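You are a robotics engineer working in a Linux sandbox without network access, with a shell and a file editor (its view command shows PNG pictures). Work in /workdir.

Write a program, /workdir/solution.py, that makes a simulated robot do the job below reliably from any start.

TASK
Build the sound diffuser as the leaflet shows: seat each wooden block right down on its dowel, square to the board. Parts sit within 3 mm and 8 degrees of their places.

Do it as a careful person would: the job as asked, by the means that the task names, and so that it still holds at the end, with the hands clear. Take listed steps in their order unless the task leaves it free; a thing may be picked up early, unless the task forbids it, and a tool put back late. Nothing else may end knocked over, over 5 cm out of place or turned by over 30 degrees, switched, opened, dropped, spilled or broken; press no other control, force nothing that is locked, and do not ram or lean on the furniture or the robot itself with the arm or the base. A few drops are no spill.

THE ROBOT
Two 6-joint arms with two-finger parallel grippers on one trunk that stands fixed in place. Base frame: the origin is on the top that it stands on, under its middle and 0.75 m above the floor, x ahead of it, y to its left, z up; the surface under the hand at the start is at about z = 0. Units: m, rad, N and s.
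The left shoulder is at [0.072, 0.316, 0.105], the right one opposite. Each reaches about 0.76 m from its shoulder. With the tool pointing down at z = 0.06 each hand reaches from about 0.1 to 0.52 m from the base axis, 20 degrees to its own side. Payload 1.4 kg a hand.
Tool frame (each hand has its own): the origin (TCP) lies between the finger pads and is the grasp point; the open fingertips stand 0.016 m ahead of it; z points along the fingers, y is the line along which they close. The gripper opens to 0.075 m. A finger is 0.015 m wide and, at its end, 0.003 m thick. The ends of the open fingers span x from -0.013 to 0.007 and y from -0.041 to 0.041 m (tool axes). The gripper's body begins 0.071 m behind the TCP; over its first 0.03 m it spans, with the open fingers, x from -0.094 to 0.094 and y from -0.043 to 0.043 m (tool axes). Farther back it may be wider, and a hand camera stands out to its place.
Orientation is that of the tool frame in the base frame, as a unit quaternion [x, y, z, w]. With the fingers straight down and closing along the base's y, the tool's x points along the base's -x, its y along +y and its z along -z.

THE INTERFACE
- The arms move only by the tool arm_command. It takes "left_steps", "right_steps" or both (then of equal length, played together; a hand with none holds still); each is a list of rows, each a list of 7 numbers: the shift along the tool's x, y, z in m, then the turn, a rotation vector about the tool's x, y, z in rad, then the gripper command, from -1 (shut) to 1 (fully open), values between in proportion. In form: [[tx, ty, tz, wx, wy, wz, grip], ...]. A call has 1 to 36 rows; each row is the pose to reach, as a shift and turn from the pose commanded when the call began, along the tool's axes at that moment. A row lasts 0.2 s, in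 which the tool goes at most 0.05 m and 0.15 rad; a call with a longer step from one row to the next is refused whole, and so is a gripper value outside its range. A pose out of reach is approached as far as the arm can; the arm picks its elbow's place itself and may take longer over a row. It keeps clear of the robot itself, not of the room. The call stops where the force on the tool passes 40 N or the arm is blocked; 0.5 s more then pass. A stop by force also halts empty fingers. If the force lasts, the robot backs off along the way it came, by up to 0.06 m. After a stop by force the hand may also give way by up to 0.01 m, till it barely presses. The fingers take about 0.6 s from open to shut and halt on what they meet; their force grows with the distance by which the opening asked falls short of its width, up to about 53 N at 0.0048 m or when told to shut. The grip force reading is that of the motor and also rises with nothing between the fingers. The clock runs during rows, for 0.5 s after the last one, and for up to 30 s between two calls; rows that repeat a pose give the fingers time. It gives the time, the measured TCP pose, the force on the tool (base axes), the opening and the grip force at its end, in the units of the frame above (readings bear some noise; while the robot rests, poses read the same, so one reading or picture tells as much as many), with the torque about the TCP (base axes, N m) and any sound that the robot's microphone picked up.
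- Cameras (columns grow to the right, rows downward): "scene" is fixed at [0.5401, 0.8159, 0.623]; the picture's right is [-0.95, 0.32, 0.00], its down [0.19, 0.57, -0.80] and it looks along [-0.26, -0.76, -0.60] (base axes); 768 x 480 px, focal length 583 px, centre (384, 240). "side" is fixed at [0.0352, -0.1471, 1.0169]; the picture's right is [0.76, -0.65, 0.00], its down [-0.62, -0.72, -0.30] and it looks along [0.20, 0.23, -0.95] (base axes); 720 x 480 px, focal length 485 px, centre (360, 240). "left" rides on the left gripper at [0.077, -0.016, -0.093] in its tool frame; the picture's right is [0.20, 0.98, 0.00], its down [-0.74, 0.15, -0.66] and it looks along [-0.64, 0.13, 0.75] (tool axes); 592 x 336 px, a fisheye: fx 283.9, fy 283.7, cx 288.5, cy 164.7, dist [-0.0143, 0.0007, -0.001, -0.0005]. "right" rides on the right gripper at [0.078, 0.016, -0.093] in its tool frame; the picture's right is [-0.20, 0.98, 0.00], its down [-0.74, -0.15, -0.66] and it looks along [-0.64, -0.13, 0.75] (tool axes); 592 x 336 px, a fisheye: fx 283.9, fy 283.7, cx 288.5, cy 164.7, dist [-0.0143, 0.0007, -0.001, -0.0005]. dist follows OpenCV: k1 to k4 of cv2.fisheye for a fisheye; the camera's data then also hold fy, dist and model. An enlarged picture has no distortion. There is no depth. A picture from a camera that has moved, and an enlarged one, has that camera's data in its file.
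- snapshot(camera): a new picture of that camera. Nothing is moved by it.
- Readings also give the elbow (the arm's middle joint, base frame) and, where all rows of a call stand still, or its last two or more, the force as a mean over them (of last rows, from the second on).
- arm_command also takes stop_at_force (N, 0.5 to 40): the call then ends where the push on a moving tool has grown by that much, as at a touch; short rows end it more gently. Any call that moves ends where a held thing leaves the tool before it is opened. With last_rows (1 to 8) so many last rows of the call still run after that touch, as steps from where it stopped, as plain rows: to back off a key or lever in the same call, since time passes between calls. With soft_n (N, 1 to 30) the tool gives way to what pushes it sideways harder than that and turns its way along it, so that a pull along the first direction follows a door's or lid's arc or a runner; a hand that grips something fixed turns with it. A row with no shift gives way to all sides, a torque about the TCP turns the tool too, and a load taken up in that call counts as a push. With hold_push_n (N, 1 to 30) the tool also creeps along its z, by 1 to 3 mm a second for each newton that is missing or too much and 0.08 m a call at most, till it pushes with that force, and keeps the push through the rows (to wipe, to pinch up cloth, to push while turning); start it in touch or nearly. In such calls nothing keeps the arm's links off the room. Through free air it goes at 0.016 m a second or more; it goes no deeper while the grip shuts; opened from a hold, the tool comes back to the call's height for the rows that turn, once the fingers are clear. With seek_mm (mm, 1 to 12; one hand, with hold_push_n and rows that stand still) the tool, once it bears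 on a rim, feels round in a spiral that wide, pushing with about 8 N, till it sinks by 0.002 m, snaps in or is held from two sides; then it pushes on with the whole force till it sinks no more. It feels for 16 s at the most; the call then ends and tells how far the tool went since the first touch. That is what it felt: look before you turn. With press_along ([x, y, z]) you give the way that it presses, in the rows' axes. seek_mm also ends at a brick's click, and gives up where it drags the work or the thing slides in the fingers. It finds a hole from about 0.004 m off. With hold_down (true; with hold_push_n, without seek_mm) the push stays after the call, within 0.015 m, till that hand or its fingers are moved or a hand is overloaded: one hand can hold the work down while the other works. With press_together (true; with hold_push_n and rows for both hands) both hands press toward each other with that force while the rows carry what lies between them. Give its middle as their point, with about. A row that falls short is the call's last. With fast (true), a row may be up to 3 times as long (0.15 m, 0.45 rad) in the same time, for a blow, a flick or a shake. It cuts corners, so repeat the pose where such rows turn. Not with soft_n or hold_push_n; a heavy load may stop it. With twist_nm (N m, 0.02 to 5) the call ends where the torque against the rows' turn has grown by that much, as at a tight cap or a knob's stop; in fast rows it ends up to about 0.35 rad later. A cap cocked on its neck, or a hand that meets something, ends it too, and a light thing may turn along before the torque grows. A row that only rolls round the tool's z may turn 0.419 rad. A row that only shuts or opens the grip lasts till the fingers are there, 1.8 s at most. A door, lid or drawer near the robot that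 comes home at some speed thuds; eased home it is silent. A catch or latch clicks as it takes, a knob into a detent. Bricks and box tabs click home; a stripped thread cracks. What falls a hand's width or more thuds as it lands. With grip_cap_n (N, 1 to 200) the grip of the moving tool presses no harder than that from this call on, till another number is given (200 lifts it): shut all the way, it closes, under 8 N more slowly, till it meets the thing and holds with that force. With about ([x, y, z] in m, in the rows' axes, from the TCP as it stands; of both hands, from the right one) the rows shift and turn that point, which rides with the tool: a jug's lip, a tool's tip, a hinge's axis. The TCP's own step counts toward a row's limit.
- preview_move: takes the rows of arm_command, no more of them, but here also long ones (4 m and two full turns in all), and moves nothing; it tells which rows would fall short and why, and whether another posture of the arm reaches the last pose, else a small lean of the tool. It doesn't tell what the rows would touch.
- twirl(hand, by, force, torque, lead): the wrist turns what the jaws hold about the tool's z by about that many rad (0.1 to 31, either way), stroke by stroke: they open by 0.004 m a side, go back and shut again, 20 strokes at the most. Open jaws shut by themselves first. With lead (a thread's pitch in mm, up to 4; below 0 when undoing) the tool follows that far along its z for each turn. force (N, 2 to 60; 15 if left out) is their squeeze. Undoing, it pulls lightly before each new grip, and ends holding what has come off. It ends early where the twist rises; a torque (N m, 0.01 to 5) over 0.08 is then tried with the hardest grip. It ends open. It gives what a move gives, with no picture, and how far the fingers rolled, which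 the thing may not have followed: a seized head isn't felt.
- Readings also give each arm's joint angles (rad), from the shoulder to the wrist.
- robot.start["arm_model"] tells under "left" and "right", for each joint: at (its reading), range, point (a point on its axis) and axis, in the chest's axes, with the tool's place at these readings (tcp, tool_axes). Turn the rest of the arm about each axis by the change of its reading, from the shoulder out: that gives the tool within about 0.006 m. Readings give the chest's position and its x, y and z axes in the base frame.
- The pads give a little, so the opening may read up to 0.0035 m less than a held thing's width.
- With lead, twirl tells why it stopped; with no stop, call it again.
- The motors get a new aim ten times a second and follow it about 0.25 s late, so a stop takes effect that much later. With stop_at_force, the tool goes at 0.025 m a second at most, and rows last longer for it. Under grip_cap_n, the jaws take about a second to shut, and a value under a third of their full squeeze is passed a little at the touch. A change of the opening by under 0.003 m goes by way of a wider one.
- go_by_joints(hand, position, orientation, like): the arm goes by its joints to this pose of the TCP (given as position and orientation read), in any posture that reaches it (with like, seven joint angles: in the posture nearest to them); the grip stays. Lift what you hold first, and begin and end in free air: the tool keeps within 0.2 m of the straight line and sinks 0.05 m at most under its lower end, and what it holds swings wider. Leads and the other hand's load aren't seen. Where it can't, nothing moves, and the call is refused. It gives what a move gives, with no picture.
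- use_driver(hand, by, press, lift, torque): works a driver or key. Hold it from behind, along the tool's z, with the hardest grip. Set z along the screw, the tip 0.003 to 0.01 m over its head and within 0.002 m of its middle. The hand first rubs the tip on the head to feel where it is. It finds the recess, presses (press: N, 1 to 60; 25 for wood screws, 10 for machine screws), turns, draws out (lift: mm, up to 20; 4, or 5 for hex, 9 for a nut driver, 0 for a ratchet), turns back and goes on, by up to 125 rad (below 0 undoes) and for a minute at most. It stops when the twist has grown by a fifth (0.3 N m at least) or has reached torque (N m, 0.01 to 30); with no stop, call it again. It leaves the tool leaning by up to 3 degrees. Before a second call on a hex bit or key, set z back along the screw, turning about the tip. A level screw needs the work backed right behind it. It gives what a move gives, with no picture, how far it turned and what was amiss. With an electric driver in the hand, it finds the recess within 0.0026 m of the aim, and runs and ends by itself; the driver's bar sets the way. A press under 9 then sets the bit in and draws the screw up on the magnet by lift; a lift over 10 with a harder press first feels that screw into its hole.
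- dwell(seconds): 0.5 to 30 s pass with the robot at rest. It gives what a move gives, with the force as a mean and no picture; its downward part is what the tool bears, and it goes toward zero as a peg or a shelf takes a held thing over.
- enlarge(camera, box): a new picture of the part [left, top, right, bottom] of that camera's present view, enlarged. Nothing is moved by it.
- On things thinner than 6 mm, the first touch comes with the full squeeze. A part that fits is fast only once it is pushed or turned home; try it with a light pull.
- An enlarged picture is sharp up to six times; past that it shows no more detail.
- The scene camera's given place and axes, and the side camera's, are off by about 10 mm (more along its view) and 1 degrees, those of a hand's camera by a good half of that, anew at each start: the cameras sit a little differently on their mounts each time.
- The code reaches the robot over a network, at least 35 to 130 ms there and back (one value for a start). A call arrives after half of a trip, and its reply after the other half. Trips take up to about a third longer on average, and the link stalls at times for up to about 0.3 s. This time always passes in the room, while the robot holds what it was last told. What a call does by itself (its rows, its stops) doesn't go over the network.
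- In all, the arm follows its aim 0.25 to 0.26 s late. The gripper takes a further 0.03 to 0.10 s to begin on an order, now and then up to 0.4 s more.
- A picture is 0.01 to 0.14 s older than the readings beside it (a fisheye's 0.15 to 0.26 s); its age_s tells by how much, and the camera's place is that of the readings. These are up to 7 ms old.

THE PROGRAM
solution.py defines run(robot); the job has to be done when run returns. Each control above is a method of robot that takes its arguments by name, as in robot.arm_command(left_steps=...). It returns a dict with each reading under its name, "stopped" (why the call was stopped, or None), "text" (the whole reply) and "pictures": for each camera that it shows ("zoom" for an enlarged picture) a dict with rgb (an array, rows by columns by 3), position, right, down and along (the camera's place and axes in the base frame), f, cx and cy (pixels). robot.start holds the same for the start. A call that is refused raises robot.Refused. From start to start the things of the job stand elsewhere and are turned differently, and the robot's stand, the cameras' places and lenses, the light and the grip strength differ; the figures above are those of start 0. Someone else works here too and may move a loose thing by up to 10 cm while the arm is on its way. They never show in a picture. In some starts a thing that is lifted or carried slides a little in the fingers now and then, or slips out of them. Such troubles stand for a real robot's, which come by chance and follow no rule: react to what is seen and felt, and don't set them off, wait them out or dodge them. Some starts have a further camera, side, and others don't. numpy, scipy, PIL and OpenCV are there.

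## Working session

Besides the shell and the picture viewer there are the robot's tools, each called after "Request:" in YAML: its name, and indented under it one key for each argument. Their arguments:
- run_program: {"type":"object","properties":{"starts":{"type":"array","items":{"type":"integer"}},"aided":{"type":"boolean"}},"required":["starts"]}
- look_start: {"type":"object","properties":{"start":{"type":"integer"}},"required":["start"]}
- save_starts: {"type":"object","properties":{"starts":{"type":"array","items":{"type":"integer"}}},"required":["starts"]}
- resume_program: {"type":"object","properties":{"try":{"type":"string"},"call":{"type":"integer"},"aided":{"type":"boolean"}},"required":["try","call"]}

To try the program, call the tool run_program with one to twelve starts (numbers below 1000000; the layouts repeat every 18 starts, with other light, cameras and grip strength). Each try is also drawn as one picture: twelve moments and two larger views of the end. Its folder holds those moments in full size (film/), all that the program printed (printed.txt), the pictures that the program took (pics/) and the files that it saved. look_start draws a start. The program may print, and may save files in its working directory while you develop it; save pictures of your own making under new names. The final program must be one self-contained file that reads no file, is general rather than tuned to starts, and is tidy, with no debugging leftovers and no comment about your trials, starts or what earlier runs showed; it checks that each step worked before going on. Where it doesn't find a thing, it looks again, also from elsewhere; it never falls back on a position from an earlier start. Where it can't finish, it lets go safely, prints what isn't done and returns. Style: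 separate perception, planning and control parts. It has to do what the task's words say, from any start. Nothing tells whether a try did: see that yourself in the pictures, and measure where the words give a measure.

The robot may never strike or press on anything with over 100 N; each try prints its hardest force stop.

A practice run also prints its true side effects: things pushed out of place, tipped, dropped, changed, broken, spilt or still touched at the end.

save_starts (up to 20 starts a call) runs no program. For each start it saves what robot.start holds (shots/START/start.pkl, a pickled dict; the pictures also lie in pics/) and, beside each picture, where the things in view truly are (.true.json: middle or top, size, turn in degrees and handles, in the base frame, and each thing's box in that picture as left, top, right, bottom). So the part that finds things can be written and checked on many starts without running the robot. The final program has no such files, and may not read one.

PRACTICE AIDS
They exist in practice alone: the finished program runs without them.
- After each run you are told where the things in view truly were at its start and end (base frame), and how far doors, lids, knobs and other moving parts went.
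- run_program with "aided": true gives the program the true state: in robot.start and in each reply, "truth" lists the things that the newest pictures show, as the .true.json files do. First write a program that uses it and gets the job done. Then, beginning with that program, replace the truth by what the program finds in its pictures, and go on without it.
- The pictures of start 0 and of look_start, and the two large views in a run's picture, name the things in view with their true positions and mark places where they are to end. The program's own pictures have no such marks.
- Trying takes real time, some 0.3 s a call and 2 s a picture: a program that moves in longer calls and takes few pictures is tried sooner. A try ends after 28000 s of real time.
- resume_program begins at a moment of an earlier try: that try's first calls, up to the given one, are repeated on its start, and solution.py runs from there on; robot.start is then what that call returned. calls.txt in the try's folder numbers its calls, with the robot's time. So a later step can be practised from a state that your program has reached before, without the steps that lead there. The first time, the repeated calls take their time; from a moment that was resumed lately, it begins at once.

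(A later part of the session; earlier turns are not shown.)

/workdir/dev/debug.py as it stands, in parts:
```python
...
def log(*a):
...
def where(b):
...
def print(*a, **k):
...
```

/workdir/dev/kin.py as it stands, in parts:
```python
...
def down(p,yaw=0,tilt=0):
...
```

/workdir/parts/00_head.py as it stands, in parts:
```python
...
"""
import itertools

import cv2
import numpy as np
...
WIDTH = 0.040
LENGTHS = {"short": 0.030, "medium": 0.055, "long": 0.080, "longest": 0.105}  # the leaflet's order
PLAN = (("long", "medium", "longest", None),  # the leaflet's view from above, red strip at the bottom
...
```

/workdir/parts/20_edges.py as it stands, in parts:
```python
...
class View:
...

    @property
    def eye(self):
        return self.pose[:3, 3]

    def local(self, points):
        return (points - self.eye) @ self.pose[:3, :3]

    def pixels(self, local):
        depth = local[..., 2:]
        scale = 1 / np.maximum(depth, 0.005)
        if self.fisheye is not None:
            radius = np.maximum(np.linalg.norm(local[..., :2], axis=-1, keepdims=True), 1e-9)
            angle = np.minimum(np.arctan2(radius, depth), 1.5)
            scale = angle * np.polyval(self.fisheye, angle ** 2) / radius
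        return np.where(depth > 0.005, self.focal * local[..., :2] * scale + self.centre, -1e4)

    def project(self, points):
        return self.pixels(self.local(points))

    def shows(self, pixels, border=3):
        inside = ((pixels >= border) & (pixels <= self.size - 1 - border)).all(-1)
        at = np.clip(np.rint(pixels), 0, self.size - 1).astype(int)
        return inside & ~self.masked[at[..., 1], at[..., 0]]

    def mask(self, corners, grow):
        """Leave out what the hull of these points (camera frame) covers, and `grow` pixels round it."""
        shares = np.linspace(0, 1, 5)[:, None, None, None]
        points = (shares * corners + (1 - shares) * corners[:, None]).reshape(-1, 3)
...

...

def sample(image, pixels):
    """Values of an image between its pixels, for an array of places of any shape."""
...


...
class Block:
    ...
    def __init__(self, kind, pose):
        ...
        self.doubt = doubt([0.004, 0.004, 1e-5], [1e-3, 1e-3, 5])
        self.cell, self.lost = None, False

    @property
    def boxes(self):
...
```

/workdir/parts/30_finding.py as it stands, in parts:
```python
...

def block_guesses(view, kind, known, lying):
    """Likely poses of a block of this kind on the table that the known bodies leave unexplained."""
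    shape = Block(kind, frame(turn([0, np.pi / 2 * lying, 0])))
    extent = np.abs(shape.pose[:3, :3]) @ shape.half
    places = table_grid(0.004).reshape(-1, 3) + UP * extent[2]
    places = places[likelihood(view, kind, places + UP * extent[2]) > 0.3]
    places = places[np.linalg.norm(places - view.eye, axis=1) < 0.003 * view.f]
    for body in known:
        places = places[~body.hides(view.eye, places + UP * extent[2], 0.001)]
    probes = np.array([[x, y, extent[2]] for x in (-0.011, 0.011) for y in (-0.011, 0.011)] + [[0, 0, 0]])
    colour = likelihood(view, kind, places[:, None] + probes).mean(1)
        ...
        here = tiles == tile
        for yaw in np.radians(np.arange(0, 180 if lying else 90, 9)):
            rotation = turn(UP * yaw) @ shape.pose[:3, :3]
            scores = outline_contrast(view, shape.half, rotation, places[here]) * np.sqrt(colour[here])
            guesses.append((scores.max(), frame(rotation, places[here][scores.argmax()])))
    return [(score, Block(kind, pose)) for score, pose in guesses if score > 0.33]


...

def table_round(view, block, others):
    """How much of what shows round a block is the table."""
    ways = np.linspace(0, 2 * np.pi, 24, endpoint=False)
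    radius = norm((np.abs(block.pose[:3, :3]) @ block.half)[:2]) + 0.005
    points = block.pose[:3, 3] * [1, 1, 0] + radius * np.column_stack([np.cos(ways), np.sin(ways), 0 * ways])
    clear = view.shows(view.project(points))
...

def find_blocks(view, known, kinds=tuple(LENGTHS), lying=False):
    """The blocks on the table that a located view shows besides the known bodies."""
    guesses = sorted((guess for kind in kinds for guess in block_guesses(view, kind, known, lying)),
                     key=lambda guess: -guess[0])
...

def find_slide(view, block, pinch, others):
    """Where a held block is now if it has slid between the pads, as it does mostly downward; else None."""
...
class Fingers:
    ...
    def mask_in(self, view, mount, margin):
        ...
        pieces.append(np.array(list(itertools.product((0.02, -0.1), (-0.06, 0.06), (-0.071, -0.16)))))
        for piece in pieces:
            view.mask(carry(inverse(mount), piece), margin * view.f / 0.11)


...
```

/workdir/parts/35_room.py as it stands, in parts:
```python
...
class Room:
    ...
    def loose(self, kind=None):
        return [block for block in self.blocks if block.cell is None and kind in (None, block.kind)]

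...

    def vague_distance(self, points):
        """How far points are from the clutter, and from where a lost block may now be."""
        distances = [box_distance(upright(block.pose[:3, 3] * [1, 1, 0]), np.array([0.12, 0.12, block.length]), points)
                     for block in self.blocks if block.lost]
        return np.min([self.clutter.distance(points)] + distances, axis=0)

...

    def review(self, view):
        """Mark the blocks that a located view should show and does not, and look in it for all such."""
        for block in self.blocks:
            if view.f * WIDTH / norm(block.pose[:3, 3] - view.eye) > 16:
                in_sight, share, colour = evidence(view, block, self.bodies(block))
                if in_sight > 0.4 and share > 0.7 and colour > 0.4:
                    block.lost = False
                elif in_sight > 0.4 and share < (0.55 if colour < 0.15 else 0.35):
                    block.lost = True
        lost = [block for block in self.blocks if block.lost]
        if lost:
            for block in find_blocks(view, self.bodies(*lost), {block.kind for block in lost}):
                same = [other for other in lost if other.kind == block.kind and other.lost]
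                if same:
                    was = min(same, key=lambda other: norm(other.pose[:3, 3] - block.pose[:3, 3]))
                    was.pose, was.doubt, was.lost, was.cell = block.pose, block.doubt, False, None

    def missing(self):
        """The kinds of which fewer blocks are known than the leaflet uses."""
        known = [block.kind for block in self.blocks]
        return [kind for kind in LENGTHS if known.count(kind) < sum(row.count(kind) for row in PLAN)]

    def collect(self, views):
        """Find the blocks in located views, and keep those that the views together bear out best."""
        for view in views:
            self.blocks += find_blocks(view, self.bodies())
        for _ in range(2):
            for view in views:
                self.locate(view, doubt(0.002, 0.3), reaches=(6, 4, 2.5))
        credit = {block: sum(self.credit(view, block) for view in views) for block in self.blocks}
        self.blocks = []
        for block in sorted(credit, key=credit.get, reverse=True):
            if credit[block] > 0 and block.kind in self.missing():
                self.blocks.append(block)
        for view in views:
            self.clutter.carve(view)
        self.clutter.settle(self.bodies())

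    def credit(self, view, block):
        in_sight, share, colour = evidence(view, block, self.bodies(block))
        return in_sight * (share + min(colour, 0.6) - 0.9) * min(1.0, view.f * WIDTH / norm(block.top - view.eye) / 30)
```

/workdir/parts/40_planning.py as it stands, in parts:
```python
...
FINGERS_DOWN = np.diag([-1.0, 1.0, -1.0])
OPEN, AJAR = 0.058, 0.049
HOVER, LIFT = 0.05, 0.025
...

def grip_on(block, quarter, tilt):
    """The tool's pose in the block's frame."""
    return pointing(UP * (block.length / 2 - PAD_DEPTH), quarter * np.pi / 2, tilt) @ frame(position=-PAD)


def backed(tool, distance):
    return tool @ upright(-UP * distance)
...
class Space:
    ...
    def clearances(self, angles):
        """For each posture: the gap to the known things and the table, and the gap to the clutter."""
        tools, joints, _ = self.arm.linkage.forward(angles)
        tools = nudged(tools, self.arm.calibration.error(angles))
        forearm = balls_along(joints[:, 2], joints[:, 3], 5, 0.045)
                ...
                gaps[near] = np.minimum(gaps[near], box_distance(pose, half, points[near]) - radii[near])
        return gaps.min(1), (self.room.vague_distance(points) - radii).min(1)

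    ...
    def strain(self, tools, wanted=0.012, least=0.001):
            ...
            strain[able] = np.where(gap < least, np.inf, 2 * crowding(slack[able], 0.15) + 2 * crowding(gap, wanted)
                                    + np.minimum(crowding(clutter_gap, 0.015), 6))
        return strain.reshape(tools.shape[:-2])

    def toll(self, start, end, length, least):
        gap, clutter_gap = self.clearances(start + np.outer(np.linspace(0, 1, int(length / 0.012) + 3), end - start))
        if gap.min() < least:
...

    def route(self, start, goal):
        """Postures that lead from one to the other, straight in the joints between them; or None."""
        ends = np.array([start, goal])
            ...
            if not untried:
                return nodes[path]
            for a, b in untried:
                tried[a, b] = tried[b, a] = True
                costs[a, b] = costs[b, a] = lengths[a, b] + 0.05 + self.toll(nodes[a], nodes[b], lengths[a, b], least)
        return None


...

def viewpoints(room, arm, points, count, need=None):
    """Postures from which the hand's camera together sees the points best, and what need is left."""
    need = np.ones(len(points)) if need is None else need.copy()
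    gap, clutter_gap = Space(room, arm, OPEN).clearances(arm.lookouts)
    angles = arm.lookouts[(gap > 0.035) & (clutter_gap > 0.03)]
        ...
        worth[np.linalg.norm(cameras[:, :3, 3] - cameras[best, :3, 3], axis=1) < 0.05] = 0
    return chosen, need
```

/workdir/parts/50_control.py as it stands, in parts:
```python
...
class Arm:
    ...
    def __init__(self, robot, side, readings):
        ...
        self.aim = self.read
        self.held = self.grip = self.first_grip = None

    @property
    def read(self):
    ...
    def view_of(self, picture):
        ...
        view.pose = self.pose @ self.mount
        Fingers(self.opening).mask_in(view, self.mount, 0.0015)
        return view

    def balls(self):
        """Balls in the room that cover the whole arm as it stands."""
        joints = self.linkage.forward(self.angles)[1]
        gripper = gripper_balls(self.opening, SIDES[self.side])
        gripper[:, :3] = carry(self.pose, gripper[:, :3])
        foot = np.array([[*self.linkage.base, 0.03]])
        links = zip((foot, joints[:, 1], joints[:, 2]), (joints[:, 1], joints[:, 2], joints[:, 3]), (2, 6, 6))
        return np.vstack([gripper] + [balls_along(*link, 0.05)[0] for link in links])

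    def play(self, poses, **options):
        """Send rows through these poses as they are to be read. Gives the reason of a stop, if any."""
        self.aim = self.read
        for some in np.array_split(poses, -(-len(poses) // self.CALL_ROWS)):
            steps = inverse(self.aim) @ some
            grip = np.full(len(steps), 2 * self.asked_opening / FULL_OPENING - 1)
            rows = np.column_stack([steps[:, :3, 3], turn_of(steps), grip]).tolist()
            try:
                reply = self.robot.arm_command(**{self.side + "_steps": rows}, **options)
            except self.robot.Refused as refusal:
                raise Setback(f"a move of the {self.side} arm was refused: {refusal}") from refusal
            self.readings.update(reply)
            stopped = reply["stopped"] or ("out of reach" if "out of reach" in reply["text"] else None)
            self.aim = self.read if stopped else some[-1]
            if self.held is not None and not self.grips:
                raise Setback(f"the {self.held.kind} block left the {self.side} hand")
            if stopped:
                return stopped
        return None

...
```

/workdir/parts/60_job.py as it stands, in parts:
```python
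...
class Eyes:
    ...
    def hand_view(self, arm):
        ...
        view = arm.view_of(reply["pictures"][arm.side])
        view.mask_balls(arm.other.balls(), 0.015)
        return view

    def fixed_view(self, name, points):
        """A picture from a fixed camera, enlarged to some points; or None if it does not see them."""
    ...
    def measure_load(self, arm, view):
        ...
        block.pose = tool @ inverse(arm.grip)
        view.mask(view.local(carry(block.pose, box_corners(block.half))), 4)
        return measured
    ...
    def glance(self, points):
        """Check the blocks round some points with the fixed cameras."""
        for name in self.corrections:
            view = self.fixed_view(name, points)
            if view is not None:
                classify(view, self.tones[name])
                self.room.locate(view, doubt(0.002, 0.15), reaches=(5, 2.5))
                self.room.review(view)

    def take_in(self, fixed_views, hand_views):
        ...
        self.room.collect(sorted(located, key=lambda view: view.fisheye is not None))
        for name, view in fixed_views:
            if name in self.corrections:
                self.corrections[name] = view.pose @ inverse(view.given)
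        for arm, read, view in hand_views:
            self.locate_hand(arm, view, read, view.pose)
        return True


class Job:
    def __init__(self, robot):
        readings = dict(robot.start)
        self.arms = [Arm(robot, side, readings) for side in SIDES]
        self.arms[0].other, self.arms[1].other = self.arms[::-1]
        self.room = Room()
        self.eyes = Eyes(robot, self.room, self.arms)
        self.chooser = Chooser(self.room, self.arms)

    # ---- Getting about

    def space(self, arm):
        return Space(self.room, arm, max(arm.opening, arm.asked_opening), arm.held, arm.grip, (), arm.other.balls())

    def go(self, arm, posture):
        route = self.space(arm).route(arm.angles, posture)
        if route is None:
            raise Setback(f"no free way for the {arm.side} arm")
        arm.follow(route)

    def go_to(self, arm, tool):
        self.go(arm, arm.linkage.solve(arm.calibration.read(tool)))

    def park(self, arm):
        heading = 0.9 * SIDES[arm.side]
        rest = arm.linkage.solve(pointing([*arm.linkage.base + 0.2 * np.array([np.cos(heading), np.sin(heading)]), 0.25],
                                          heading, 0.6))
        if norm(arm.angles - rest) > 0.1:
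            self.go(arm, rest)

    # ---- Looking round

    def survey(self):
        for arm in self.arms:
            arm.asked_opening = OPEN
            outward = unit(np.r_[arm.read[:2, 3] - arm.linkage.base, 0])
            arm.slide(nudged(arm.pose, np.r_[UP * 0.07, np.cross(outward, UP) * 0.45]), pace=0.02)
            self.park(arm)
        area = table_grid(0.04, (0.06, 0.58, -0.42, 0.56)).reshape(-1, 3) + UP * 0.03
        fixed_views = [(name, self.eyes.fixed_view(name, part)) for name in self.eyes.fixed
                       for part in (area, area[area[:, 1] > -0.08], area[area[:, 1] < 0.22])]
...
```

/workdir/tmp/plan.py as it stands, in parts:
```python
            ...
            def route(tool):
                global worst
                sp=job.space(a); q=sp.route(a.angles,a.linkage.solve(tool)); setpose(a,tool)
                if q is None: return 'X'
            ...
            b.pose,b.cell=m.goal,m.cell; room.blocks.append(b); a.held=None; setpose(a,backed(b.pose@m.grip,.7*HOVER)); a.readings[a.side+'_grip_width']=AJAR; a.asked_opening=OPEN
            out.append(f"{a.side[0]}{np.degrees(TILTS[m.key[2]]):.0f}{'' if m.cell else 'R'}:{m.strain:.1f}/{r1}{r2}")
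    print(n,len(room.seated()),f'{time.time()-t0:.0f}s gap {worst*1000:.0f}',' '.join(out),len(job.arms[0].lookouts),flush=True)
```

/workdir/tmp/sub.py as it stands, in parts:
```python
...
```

```bash
cd /workdir && sed -n '/^\[8[0-9] /,/^\[13[0-9] /p' runs/010_start25/log.txt | grep -v "   cmd\|   load" | cut -c1-170; python3 dev/show.py 010_start25 087 093 124 126 -n 2 -s .6; ls runs/010_start25 runs/010_start25/dbg | head -40 | tr '\n' ' '
```

```text
[84 209s] look l ok moved [ 0.1  0.   0.   0.1 -0.1  0. ]  
[84 209s] --- SEATED short@(2, 2) [ 0.1 -0.1 -0.1] [-0.  -0.1 -0.3]
[84 209s] === TAKE left short [160.  410.4  -0. ] [ 0.  -0.  -5.2] tilt 18 to (3, 0) strain 0.1 heading -89
[87 216s] look l ok moved [-0.5  0.4 -0.1  0.   0.2 -0.1]  lost:['medium', 'medium']
[89 218s] look l ok moved [-0.2  0.4 -0.2 -0.   0.   0.1]  lost:['medium', 'medium']
[91 220s] look l ok moved [ 0.2  0.1 -0.1  0.  -0.   0.1]  lost:['medium', 'medium']
[93 222s] look l ok moved [-0.1 -0.2 -0.  -0.   0.  -0.1] short [159.6 410.5   0.2] [ 1.5 -0.1 -5.1] lost:['medium']
[94 225s] --- seat [array([ 0. ,  0. , 35.7]), array([ 0. ,  0. , 20.7]), array([ 0. ,  0. , 20.7])]
[95 228s]    truth short wooden block [278. 345. 129.] yaw -160.0 tilt 11
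[96 232s]    truth short wooden block [309. 244.  69.] yaw -180.0 tilt 2
[97 232s] look l ok moved [ 0.7  0.6  0.5 -0.1 -0.3  0.1] short@(3, 0) [ 0.   0.7 35.9] [ 0.3 -0.   0.2] 
[98 234s]    truth medium wooden block [270.  37.  28.] yaw -79.0 tilt 0
[99 234s] look l ok moved [-0.1 -0.   0.   0.   0.  -0. ] short@(3, 0) [ 0.3  0.3 20.5] [-0.   0.1  0.3] 
[104 242s] look l ok moved [ 0.  -0.8 -0.4 -0.   0.1 -0.1]  
[104 242s] --- SEATED short@(3, 0) [-0.2 -0.  -0.2] [-0.   0.1 -0.6]
[105 244s] === TAKE left medium [353.3   7.9   0. ] [-0.  -0.  25.8] tilt 18 to (0, 1) strain 0.0 heading 1
[107 248s] look l ok moved [ 0.4  1.  -0.1 -0.   0.1  0.1]  lost:['medium']
[109 251s] look l ok moved [ 0.2 -0.1  0.  -0.1  0.1  0.1]  lost:['medium']
[111 253s] look l ok moved [-0.   0.   0.1 -0.   0.  -0.1]  lost:['medium']
[113 255s] look l ok moved [ 0.   0.  -0.1  0.  -0.  -0. ] medium [354.5   9.   -0. ] [ 0.  -0.1 26. ] lost:['medium']
[114 258s] --- seat [array([12. ,  0.1, 35.7]), array([ 4. ,  0. , 20.7]), array([ 0. ,  0. , 20.7])]
[115 264s]    truth medium wooden block [442. 199.  83.] yaw 180.0 tilt 0
[116 264s] look l ok moved [-0.3 -1.2 -0.2 -0.  -0.1 -0.2] medium@(0, 1) [10.8 -0.2 37.1] [-0.  0. -0.] lost:['medium']
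[119 267s] look l ok moved [ 0.3  0.4  0.1 -0.  -0.   0.1] medium@(0, 1) [-0.5  0.3 20.8] [1.5 0.2 0.1] lost:['medium']
[124 275s] look l ok moved [-0.1  1.   0.1 -0.  -0.1  0.1]  lost:['medium']
[124 275s] --- SEATED medium@(0, 1) [ 0.2 -0.1 -0.3] [0.3 0.  0.3]
[126 275s] === TAKE left medium [266.3  44.9  -0. ] [-0.  -0.  10.7] tilt 18 to (2, 0) strain 0.0 heading 1
[128 280s] look l ok moved [ 0.3  0.1 -0.2 -0.   0.1  0. ]  
[130 282s] look l ok moved [-0.6 -0.6  0.3 -0.  -0.1 -0.2]  
3
runs/010_start25: calls.txt dbg film film.png log.txt pics printed.txt rec.pkl solution.py  runs/010_start25/dbg: 044.jpg 046.jpg 048.jpg 050.jpg 054.jpg 057.jpg 060.jpg 065.jpg 067.jpg 069.jpg 071.jpg 073.jpg 076.jpg 079.jpg 084.jpg 087.jpg 089.jpg 091.jpg 093.jpg 097.jpg 099.jpg 104.jpg 107.jpg 109.jpg 111.jpg 113.jpg 116.jpg 119.jpg 
```

View /workdir/tmp/a.png

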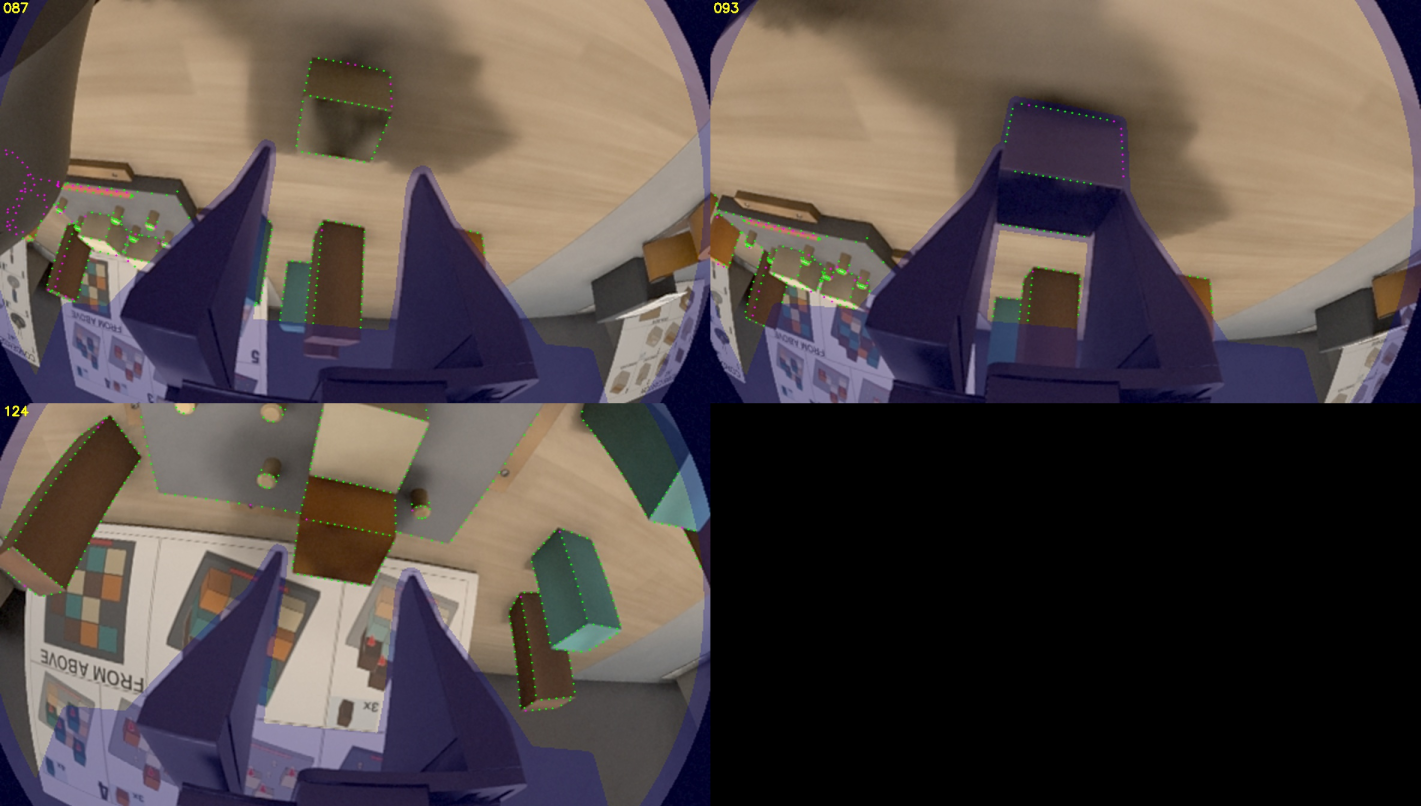

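```bash
cd /workdir && python3 - <<'E'
import pickle,glob,numpy as np
for r in sorted(glob.glob('runs/010_start*')+glob.glob('runs/009_start2[68]')+glob.glob('runs/009_start3[13]')):
    try: s,rec=pickle.load(open(r+'/rec.pkl','rb'))
    except Exception as e: continue
    first={}; last={}
    for n,(nm,k,rep) in enumerate([(0,0,s)]+rec):
        for t in rep.get('truth',[]):
            if t.get('foot_top_z',[1])[0]<.003 and t.get('tilt')==0:
                key=(t['name'].split()[0],round(t['centre'][0],2),round(t['centre'][1],2))
                key=next((q for q in first if q[0]==key[0] and abs(q[1]-key[1])+abs(q[2]-key[2])<.025),key)
                first.setdefault(key,n); last[key]=n
    late=[k for k in first if first[k]>40]
    for k in late:
        c=[(q,last[q]) for q in first if q[0]==k[0] and last[q]<first[k] and np.hypot(q[1]-k[1],q[2]-k[2])<.12]
        print(r,k,'first',first[k],'from',c)
E
grep TAKE runs/010_start25/log.txt | head -5 | cut -c1-120
```

```text
runs/009_start26 ('diffuser', 0.63, 0.1) first 46 from []
runs/009_start26 ('short', 0.29, 0.41) first 68 from [(('short', 0.26, 0.32), 67)]
runs/009_start28 ('diffuser', 0.61, 0.01) first 54 from []
runs/009_start33 ('label', 0.41, 0.61) first 41 from []
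runs/009_start33 ('short', 0.2, 0.07) first 46 from [(('short', 0.29, 0.06), 45)]
runs/009_start33 ('longest', 0.22, 0.03) first 362 from []
runs/009_start33 ('longest', 0.19, -0.08) first 377 from [(('longest', 0.22, 0.03), 372)]
runs/010_start18 ('medium', 0.29, 0.46) first 136 from [(('medium', 0.23, 0.42), 135)]
runs/010_start18 ('longest', 0.36, 0.37) first 478 from []
runs/010_start20 ('diffuser', 0.63, -0.05) first 54 from []
runs/010_start22 ('diffuser', 0.59, 0.0) first 51 from []
runs/010_start25 ('diffuser', 0.61, 0.12) first 53 from []
runs/010_start25 ('red', 0.16, 0.85) first 148 from []
runs/010_start29 ('diffuser', 0.61, 0.01) first 43 from []
runs/010_start29 ('longest', 0.33, 0.26) first 401 from []
runs/010_start35 ('short', 0.19, 0.28) first 42 from [(('short', 0.26, 0.26), 41)]
runs/010_start35 ('diffuser', 0.63, -0.05) first 77 from []
[42 114s] === TAKE left short [237.9 403.3  -0. ] [ -0.    0.  -14.3] tilt 18 to (1, 1) strain 0.1 heading -89
[65 178s] === TAKE left short [168.  -74.2  -0. ] [ 0.   0.  23.5] tilt 18 to (2, 2) strain 0.1 heading -89
[84 209s] === TAKE left short [160.  410.4  -0. ] [ 0.  -0.  -5.2] tilt 18 to (3, 0) strain 0.1 heading -89
[105 244s] === TAKE left medium [353.3   7.9   0. ] [-0.  -0.  25.8] tilt 18 to (0, 1) strain 0.0 heading 1
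[126 275s] === TAKE left medium [266.3  44.9  -0. ] [-0.  -0.  10.7] tilt 18 to (2, 0) strain 0.0 heading 1
```

```bash
cd /workdir && cat > tmp/e1.py <<'E'
import sys; sys.path.insert(0,'/workdir/tmp')
from sub import sub
sub('00_head.py','import itertools\n','import itertools\nimport re\n') if False else None
# ---- masks
s=open('parts/20_edges.py').read()
a=s.index('    def mask(self, corners, grow):'); b=s.index('def sample(image')
s=s[:a]+'''    def mask(self, solids, grow):
        """Leave out what the hulls of these sets of points (camera frame) cover, and `grow` pixels round them."""
        shares = np.linspace(0, 1, 5)[:, None, None, None]
        image = np.zeros(self.masked.shape, np.uint8)
        for corners in solids:
            points = (shares * corners + (1 - shares) * corners[:, None]).reshape(-1, 3)
            points = points[points[:, 2] > 0.006]
            if len(points):
                hull = cv2.convexHull(np.rint(self.pixels(points)).astype(np.int32))
                cv2.fillConvexPoly(image, hull, 1)
                cv2.polylines(image, [hull], True, 1, max(1, int(2 * grow)))
        self.masked |= image > 0

    def mask_balls(self, balls, grow):
        """Leave out what these balls (x, y, z, radius) cover when grown by so many metres."""
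        ways = np.vstack([unit(box_corners(np.ones(3))), np.eye(3), -np.eye(3)])
        self.mask(self.local(balls[:, :3])[:, None] + (balls[:, 3, None, None] + grow) * ways, 0)


'''+s[b:]
open('parts/20_edges.py','w').write(s)
sub('30_finding.py','''        for piece in pieces:
            view.mask(carry(inverse(mount), piece), margin * view.f / 0.11)
''','''        view.mask([carry(inverse(mount), piece) for piece in pieces], margin * view.f / 0.11)
''')
sub('20_edges.py','''        self.cell, self.lost = None, False
''','''        self.cell, self.lost = None, False
        self.way_up = np.inf  # the weight of the evidence that the hole is at the foot
''')
sub('20_edges.py','''    @property
    def foot(self):
        return carry(self.pose, -UP * self.length / 2)
''','''    @property
    def foot(self):
        return carry(self.pose, -UP * self.length / 2)

    @property
    def at_rest(self):
        """The nearest pose with a face flat on the table."""
        axis = np.abs(self.pose[2, :3]).argmax()
        normal = self.pose[:3, axis] * np.sign(self.pose[2, axis])
        righted = turn(unit(np.cross(normal, UP)) * np.arccos(min(normal[2], 1))) @ self.pose[:3, :3]
        return frame(righted, [*self.pose[:2, 3], self.half[axis]])

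    @property
    def rests(self):
        twist = twist_between(self.pose, self.at_rest)
        return abs(twist[2]) < 0.004 and norm(twist[3:]) < 0.08

    @property
    def stands(self):
        return self.rests and self.pose[2, 2] > 0.9

    def loosen(self, shift, angle):
        """Allow for its being so many metres and degrees from its pose: along the table if it rests on it."""
        self.doubt = doubt(shift, angle)
        if self.rests:
            self.pose, self.doubt = self.at_rest, doubt([shift, shift, 1e-5], [1e-3, 1e-3, angle])
''')
# ---- finding
sub('30_finding.py','''def find_slide(view''','''def likeness(view, kind, poses, others, blur):
    """For a block at each of many poses: how well its edges and its colour agree with the picture, where
    nothing hides them, looking `blur` metres to each side of an edge."""
    half, axes = Block(kind, None).half, np.eye(3)
    marks = [(share * axes[along] + s * axes[along - 1] + t * axes[along - 2], axes[along], s * axes[along - 1],
              t * axes[along - 2])
             for along, s, t, share in itertools.product(range(3), (-1, 1), (-1, 1), (-0.55, 0.55))]
    corners, tangents, *faces = np.transpose(marks, (1, 0, 2))
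    points, back = carry(poses, corners * half), transposed(poses[:, :3, :3])
    rays = unit(points - view.eye)
    facing = sum(((face @ back) * rays).sum(2) < 0 for face in faces)
    across = np.cross(tangents @ back, rays)
    weights = (facing > 0) * np.linalg.norm(across, axis=2) * (tangents @ half)
    across = unit(across) * np.sign((across * (sum(faces) @ back)).sum(2, keepdims=True))
    inside, outside = view.project(points - blur * across), view.project(points + blur * across)
    weights *= view.shows(inside) & view.shows(outside)
    for other in others:
        weights[weights > 0] *= ~other.hides(view.eye, points[weights > 0])
    change = np.linalg.norm(np.log((sample(view.smooth, inside) + 12) / (sample(view.smooth, outside) + 12)), axis=2)
    within, without = (sample(view.colours[kind], pixels) / 255 for pixels in (inside, outside))
    sharp = np.tanh(change / 0.35) * (0.3 + 0.7 * within)
    scores = np.where(facing == 1, sharp + within - 0.5 * without - 0.7, 0.5 * (sharp + within + without) - 0.7)
    return (scores * weights).sum(1) / half.sum() / 6


def fallen_places(views, kind, known, area):
    """Places over an area where the views together show a colour of this kind that no known block explains."""
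    grid = table_grid(0.008, area)[:, :, None] + np.outer(np.arange(0.004, 0.16, 0.008), UP)
    votes, counts = np.zeros(grid.shape[:3]), np.ones(grid.shape[:3])
    for view in views:
        clear = view.shows(view.project(grid))
        for body in known:
            beyond = 2.0 if getattr(body, "kind", None) == kind else 1.0
            clear[clear] = ~body.hides(view.eye, view.eye + beyond * (grid[clear] - view.eye))
        votes += clear * likelihood(view, kind, grid)
        counts += clear
    votes = ndimage.uniform_filter(votes / counts, 3)
    places = []
    while len(places) < 3 and votes.max() > 0.2:
        near = np.linalg.norm(grid - grid.reshape(-1, 3)[votes.argmax()], axis=3) < 0.02 + LENGTHS[kind] / 2
        places.append(grid[near & (votes > 0.7 * votes.max())])
        votes[near] = 0
    return places


def find_fallen(views, kind, known, area):
    """A block of this kind in any attitude over an area, from located views; or None.

    A swarm of poses is bred toward those that all the views bear out.
    """
    chance = np.random.default_rng(0)
    for places in fallen_places(views, kind, known, area):
        others = [body for body in known if isinstance(body, Block) and norm(body.pose[:2, 3] - places[0, :2]) < 0.2]
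        poses = frame(Rotation.from_quat(chance.normal(size=(6000, 4))).as_matrix(), chance.choice(places, 6000))
        for blur, kept in ((0.006, 150), (0.005, 80), (0.004, 40), (0.003, 20), (0.002, 10), (0.0015, 1)):
            scores = sum(likeness(view, kind, poses, others, blur) for view in views)
            best = poses[np.argsort(-scores)[:kept]]
            poses = nudged(np.repeat(best, 2400 // kept, 0), chance.normal(size=(2400, 6)) * blur * np.repeat([0.6, 25], 3))
        block = Block(kind, best[0])
        block.doubt, block.way_up = doubt(0.002, 3), 0.0
        for view in views:
            block.doubt = fit(view, [block], {block: block.doubt}, known, (4, 2.5)).doubts[block] + doubt(0.0004, 0.4)
        if sum(credit(view, block, known) for view in views) > 0.4 and not any(overlap(block, body) for body in known):
            block.loosen(0.002, 3)
            return block
    return None


def hole_evidence(view, block, others):
    """How strongly a view says that the hole is at the block's foot (above zero) or at its top (below)."""
    eye = carry(inverse(block.pose), view.eye)
    end = np.sign(eye[2])
    size = view.f * 2 * DOWEL_RADIUS * (abs(eye[2]) - block.half[2]) / norm(eye) ** 2
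    ways = np.linspace(0, 2 * np.pi, 12, endpoint=False)
    ring = np.column_stack([np.cos(ways), np.sin(ways), 0 * ways])
    points = carry(block.pose, np.vstack([0.0025 * ring, 0.009 * ring]) + end * block.half * UP)
    if size < 5 or not view.shows(view.project(points)).all() or any(body.hides(view.eye, points).any() for body in others):
        return 0.0
    inner, outer = np.log(sample(view.smooth, view.project(points)).mean(1) + 5).reshape(2, -1)
    return -end * np.clip((np.percentile(outer - inner, 25) - 0.15) / 0.12, -1, 1) * min(size / 12, 1)


def find_slide(view''')
sub('30_finding.py','''def table_round(view''','''def credit(view, block, others):
    """How much a view speaks for a block, or against it."""
    in_sight, share, colour = evidence(view, block, others)
    return in_sight * (share + min(colour, 0.6) - 0.9) * min(1.0, view.f * WIDTH / norm(block.top - view.eye) / 30)


def table_round(view''')
s=open('parts/30_finding.py').read()
s=s.replace('def block_guesses(view, kind, known, lying):','def block_guesses(view, kind, known):').replace('''"""Likely poses of a block of this kind on the table that the known bodies leave unexplained."""
    shape = Block(kind, frame(turn([0, np.pi / 2 * lying, 0])))
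    extent = np.abs(shape.pose[:3, :3]) @ shape.half
    places = table_grid(0.004).reshape(-1, 3) + UP * extent[2]
    places = places[likelihood(view, kind, places + UP * extent[2]) > 0.3]
''','''"""Likely poses of a block of this kind standing on the table that the known bodies leave unexplained."""
    half = Block(kind, None).half
    places = table_grid(0.004).reshape(-1, 3) + UP * half[2]
    places = places[likelihood(view, kind, places + UP * half[2]) > 0.3]
''').replace('places + UP * extent[2], 0.001','places + UP * half[2], 0.001').replace('[[x, y, extent[2]] for x','[[x, y, half[2]] for x').replace('''        for yaw in np.radians(np.arange(0, 180 if lying else 90, 9)):
            rotation = turn(UP * yaw) @ shape.pose[:3, :3]
            scores = outline_contrast(view, shape.half, rotation, places[here]) * np.sqrt(colour[here])
''','''        for rotation in turn(np.outer(np.radians(np.arange(0, 90, 9)), UP)):
            scores = outline_contrast(view, half, rotation, places[here]) * np.sqrt(colour[here])
''').replace('kinds=tuple(LENGTHS), lying=False):\n    """The blocks on the table','kinds=tuple(LENGTHS)):\n    """The blocks standing on the table').replace('block_guesses(view, kind, known, lying))','block_guesses(view, kind, known))').replace('''    radius = norm((np.abs(block.pose[:3, :3]) @ block.half)[:2]) + 0.005
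''','''    radius = norm((np.abs(block.pose[:3, :3]) @ block.half)[:2]) + 0.005
''')
open('parts/30_finding.py','w').write(s)
# ---- room
s=open('parts/35_room.py').read()
a=s.index('    def review(self, view):')
s=s[:a]+'''    def review(self, view):
        """Mark the blocks that a located view should show and does not, and look in it for all such."""
        for block in self.blocks:
            if view.f * WIDTH / norm(block.pose[:3, 3] - view.eye) > 16:
                in_sight, share, colour = evidence(view, block, self.bodies(block))
                if in_sight > 0.4 and share > 0.7 and colour > 0.4:
                    block.lost = False
                    self.check_way_up(view, block)
                elif in_sight > 0.4 and share < (0.55 if colour < 0.15 else 0.35):
                    block.lost = True
        if self.sought():
            for block in find_blocks(view, self.bodies(*self.lost()), self.sought()):
                self.enter(block)

    def check_way_up(self, view, block):
        if np.isfinite(block.way_up):
            block.way_up += hole_evidence(view, block, self.bodies(block))
        if block.way_up < 0:
            block.pose, block.way_up = block.pose @ frame(turn([np.pi, 0, 0])), -block.way_up

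    def seek_fallen(self, views, points):
        """Look round some points for the lost and missing blocks, however they may lie."""
        area = np.column_stack([points.min(0), points.max(0)])[:2].ravel()
        for kind in self.sought():
            block = find_fallen(views, kind, self.bodies(*self.lost()), area)
            if block is not None:
                for view in views:
                    self.check_way_up(view, block)
                self.enter(block)

    def enter(self, found):
        """Take a block that was found for the nearest lost one of its kind, or for one that was missing."""
        same = [block for block in self.lost() if block.kind == found.kind]
        if same:
            block = min(same, key=lambda block: norm(block.pose[:3, 3] - found.pose[:3, 3]))
            block.lost = False
            if block.cell is None or norm(block.pose[:3, 3] - found.pose[:3, 3]) > 0.003:
                block.pose, block.doubt, block.cell = found.pose, found.doubt, None
                block.way_up = min(block.way_up, found.way_up)
        elif found.kind in self.missing():
            self.blocks.append(found)
            self.clutter.settle(self.bodies(*self.lost()))

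    def collect(self, views):
        """Find the blocks in located views, and keep those that the views together bear out best."""
        for view in views:
            self.blocks += find_blocks(view, self.bodies())
        for _ in range(2):
            for view in views:
                self.locate(view, doubt(0.002, 0.3), reaches=(6, 4, 2.5))
        credits = {block: sum(credit(view, block, self.bodies(block)) for view in views) for block in self.blocks}
        self.blocks = []
        for block in sorted(credits, key=credits.get, reverse=True):
            if credits[block] > 0 and block.kind in self.missing():
                self.blocks.append(block)
        for view in views:
            self.clutter.carve(view)
        self.clutter.settle(self.bodies())
'''
s=s.replace('''    def vague_distance(self, points):''','''    def lost(self):
        return [block for block in self.blocks if block.lost]

    def missing(self):
        """The kinds of which fewer blocks are known than the leaflet uses."""
        known = [block.kind for block in self.blocks]
        return [kind for kind in LENGTHS if known.count(kind) < sum(row.count(kind) for row in PLAN)]

    def sought(self):
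        return [kind for kind in LENGTHS if kind in self.missing() + [block.kind for block in self.lost()]]

    def open_cells(self, kind):
        return [cell for cell in CELLS if PLAN[cell[0]][cell[1]] == kind and cell not in self.seated()]

    def crooked(self):
        """The seated blocks that are not right down or not square to the board."""
        return [block for block in self.seated().values() if block.foot[2] > BOARD_TOP + 0.0025
                or abs(off_square(yaw_of(block.pose) - yaw_of(self.board.pose))) > np.radians(5)]

    def vague_distance(self, points):''').replace('''                     for block in self.blocks if block.lost]
        return np.min''','''                     for block in self.lost()]
        return np.min''')
open('parts/35_room.py','w').write(s)
# ---- planning
sub('40_planning.py','''def backed(tool, distance):''','''def grips_on(block):
    """The tool's poses in the block's frame, by attitude and quarter turn: from above for a block that
    stands, else from all round with the camera to either side."""
    if block.stands:
        tools = [pointing(UP * (block.length / 2 - PAD_DEPTH), 0, tilt) for tilt in TILTS]
    else:
        inner = block.half - 0.011
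        tools = [pointing(np.zeros(3), 0, tilt) @ upright(np.zeros(3), roll)
                 for tilt in np.linspace(0, np.pi, 25) for roll in (0, np.pi)]
        tools = [shifted(tool, np.clip(-0.1 * tool[:3, 2], -inner, inner)) for tool in tools]
    return QUARTERS @ np.array(tools)[:, None] @ frame(position=-PAD)


def backed(tool, distance):''')
sub('40_planning.py','''def grip_on(block, quarter, tilt):
    """The tool's pose in the block's frame."""
    return pointing(UP * (block.length / 2 - PAD_DEPTH), quarter * np.pi / 2, tilt) @ frame(position=-PAD)


''','')
sub('40_planning.py','''OPEN, AJAR''','''QUARTERS = frame(turn(np.outer(np.arange(4) * np.pi / 2, UP)))
OPEN, AJAR''')
sub('40_planning.py','''        """For each posture: the gap to the known things and the table, and the gap to the clutter."""
        tools, joints, _ = self.arm.linkage.forward(angles)
''','''        """For each posture: the gap to the known things and the table, and the gap to what is known less
        well, which is the clutter and how near the gripper may come to its own upper arm."""
        tools, joints, _ = self.arm.linkage.forward(angles)
        upper_arm = balls_along(joints[:, 1], joints[:, 2], 8, 0.055)[:, :, None]
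        bulk = self.shape[self.shape[:, 3] > 0.012]
        own_gaps = np.linalg.norm(carry(tools, bulk[:, :3])[:, None] - upper_arm[..., :3], axis=3) - bulk[:, 3] - upper_arm[..., 3]
''')
sub('40_planning.py','''        return gaps.min(1), (self.room.vague_distance(points) - radii).min(1)''','''        return gaps.min(1), np.minimum((self.room.vague_distance(points) - radii).min(1), own_gaps.min((1, 2)))''')
sub('40_planning.py','''                                    + np.minimum(crowding(clutter_gap, 0.015), 6))
''','''                                    + np.minimum(crowding(clutter_gap, 0.015), 6))
        for mishap in self.arm.mishaps:
            twists = twist_between(mishap, tools.reshape(-1, 4, 4)) / np.repeat([0.03, 0.4], 3)
            strain += 3 * np.exp(-(twists ** 2).sum(1))
''')
sub('40_planning.py','''    def route(self, start, goal):
        """Postures that lead from one to the other, straight in the joints between them; or None."""''','''    def routes(self, start, goal):
        """Lists of postures that lead from one to the other, straight in the joints between them, best first."""''')
sub('40_planning.py','''                return nodes[path]
''','''                yield nodes[path]
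                costs[path[:-1], path[1:]] = costs[path[1:], path[:-1]] = np.inf
                costs[path[1:-1]] += 1
''')
sub('40_planning.py','''lengths[a, b], least)
        return None
''','''lengths[a, b], least)
''')
sub('40_planning.py','''def viewpoints(room, arm, points, count, need=None):
    """Postures from which the hand's camera together sees the points best, and what need is left."""
    need = np.ones(len(points)) if need is None else need.copy()
''','''def viewpoints(room, arm, points, count):
    """Postures from which the hand's camera together sees the points best."""
    need = np.ones(len(points))
''')
sub('40_planning.py','    return chosen, need','    return chosen')
E
python3 tmp/e1.py
cat > parts/45_choosing.py <<'E'


# ======================================================================================
# Planning: which block goes where next, and in which hand
# ======================================================================================

DETOUR = 5.0  # the strain that is worth setting a block down and gripping it anew
TILT_STRAINS = 0.5 * ((TILTS[:, None] - 0.3) / 0.4) ** 2
MIDDLE = np.array([0.24, 0.0])  # a part of the table that both hands reach well


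def gap_to(block, poses, others):
    """The gap between a block at each of these poses and the nearest of some other blocks."""
    points = carry(poses, box_skin(block.half))
    return np.min([box_distance(other.pose, other.half, points).min(1) for other in others]
                  + [np.ones(len(poses))], axis=0)


def way_in(room, block, cell):
    """Three shifts from a seat: a roomy gate, a stop beside the neighbours, and a stop right over it; or None.

    The block comes down a little aside, away from its neighbours, as low as they let it.
    """
    seat = room.board.seat(cell, block.length)
    neighbours = [other for other in room.blocks if other is not block and norm(other.pose[:2, 3] - seat[:2, 3]) < 0.09]
    if gap_to(block, seat[None], neighbours)[0] < -0.004:
        return None
    rises = np.arange(DOWEL_CLEAR, 0.13, 0.005)
    options = []
    for x, y in itertools.product((-1, 0, 1), repeat=2):
        aside = seat[:3, :3] @ [x, y, 0]
        near, far = (gap_to(block, shifted(seat, np.outer(rises, UP) + size * aside), neighbours) for size in (0.004, 0.012))
        stop = max(np.flatnonzero(near < 0.0045), default=-1) + 1
        roomy = [(k, 0.012) for k in range(stop + 3, len(rises)) if (far[stop:] > 0.0045).all() and far[k] > 0.011]
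        roomy += [(k, 0.004) for k in range(stop + 3, len(rises)) if near[k] > 0.011]
        if roomy:
            gate, size = min(roomy)
            options.append((3 * stop + gate + 0.1 * norm(aside), rises[gate] * UP + size * aside,
                            rises[stop] * UP + 0.004 * aside, rises[stop] * UP))
    return min(options, key=lambda option: option[0])[1:] if options else None


class Move:
    """One block taken by one hand and set down again, on a cell of the board or on the table."""

    def __init__(self, strain, arm, block, grip, goal, cell=None):
        self.strain, self.arm, self.block, self.grip, self.goal, self.cell = strain, arm, block, grip, goal, cell


def easiest(moves):
    return min((move for move in moves if np.isfinite(move.strain)), key=lambda move: move.strain, default=None)


class Chooser:
    """Weighs grips for taking and for setting down. Strains come as arrays by attitude and quarter turn."""

    def __init__(self, room, arms):
        self.room, self.arms = room, arms

    def handling(self, arm, tools, *without):
        """The strain of coming to each of these poses, and of lifting a block from it."""
        stops = [tools, backed(tools, HOVER / 2), backed(tools, HOVER), shifted(tools, UP * LIFT)]
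        space = Space(self.room, arm, OPEN, without=without)
        return np.max([space.strain(stop) for stop in stops], axis=0)

    def taking(self, arm, block, pose, *without):
        strain = self.handling(arm, pose @ grips_on(block), block, *without)
        return strain + TILT_STRAINS if block.stands else strain

    def can_take(self, block, *without):
        return any(np.isfinite(self.taking(arm, block, block.pose, *without).min()) for arm in self.arms)

    def seating(self, arm, block, cell):
        tools, shifts = self.room.board.seat(cell, block.length) @ grips_on(block), way_in(self.room, block, cell)
        if shifts is None:
            return np.full(tools.shape[:2], np.inf)
        stops = [tools, backed(tools, HOVER / 2)] + [shifted(tools, shift) for shift in shifts]
        return Space(self.room, arm, AJAR, without=(block,)).strain(np.array(stops), wanted=0.009).max(0) + TILT_STRAINS

    @staticmethod
    def join(arm, block, taking, setting, goal, cell=None):
        """The least strained move with one attitude at both ends."""
        total = taking.min(1) + setting.min(1)
        attitude = total.argmin()
        quarter = taking[attitude].argmin()
        goal = goal @ QUARTERS[setting[attitude].argmin() - quarter]
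        return Move(total[attitude], arm, block, grips_on(block)[attitude, quarter], goal, cell)

    def next_move(self, kind):
        """A move that stands a fallen block up, seats one of this kind, or gets one nearer to that; or None."""
        for block in self.room.loose():
            move = None if block.stands else self.righting(block)
            if move is not None:
                return move
        move = self.seating_move([block for block in self.room.loose(kind) if block.stands], self.room.open_cells(kind))
        return move or self.making_room([block for block in self.room.loose(kind) if not self.can_take(block)])

    def seating_move(self, blocks, cells):
        """The first move of the easiest way to share these blocks out to these cells; or None."""
        if not blocks:
            return None
        taking = {(arm, block): self.taking(arm, block, block.pose) for arm in self.arms for block in blocks}
        seating = {(arm, cell): self.seating(arm, blocks[0], cell) for arm in self.arms for cell in cells}
        moves = {(block, cell): min((self.join(arm, block, taking[arm, block], seating[arm, cell],
                                               self.room.board.seat(cell, block.length), cell) for arm in self.arms),
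                                    key=lambda move: move.strain) for block in blocks for cell in cells}
        pairs = min((list(zip(blocks, order)) for order in itertools.permutations(cells)),
                    key=lambda pairs: sum(min(moves[pair].strain, 2 * DETOUR) for pair in pairs))
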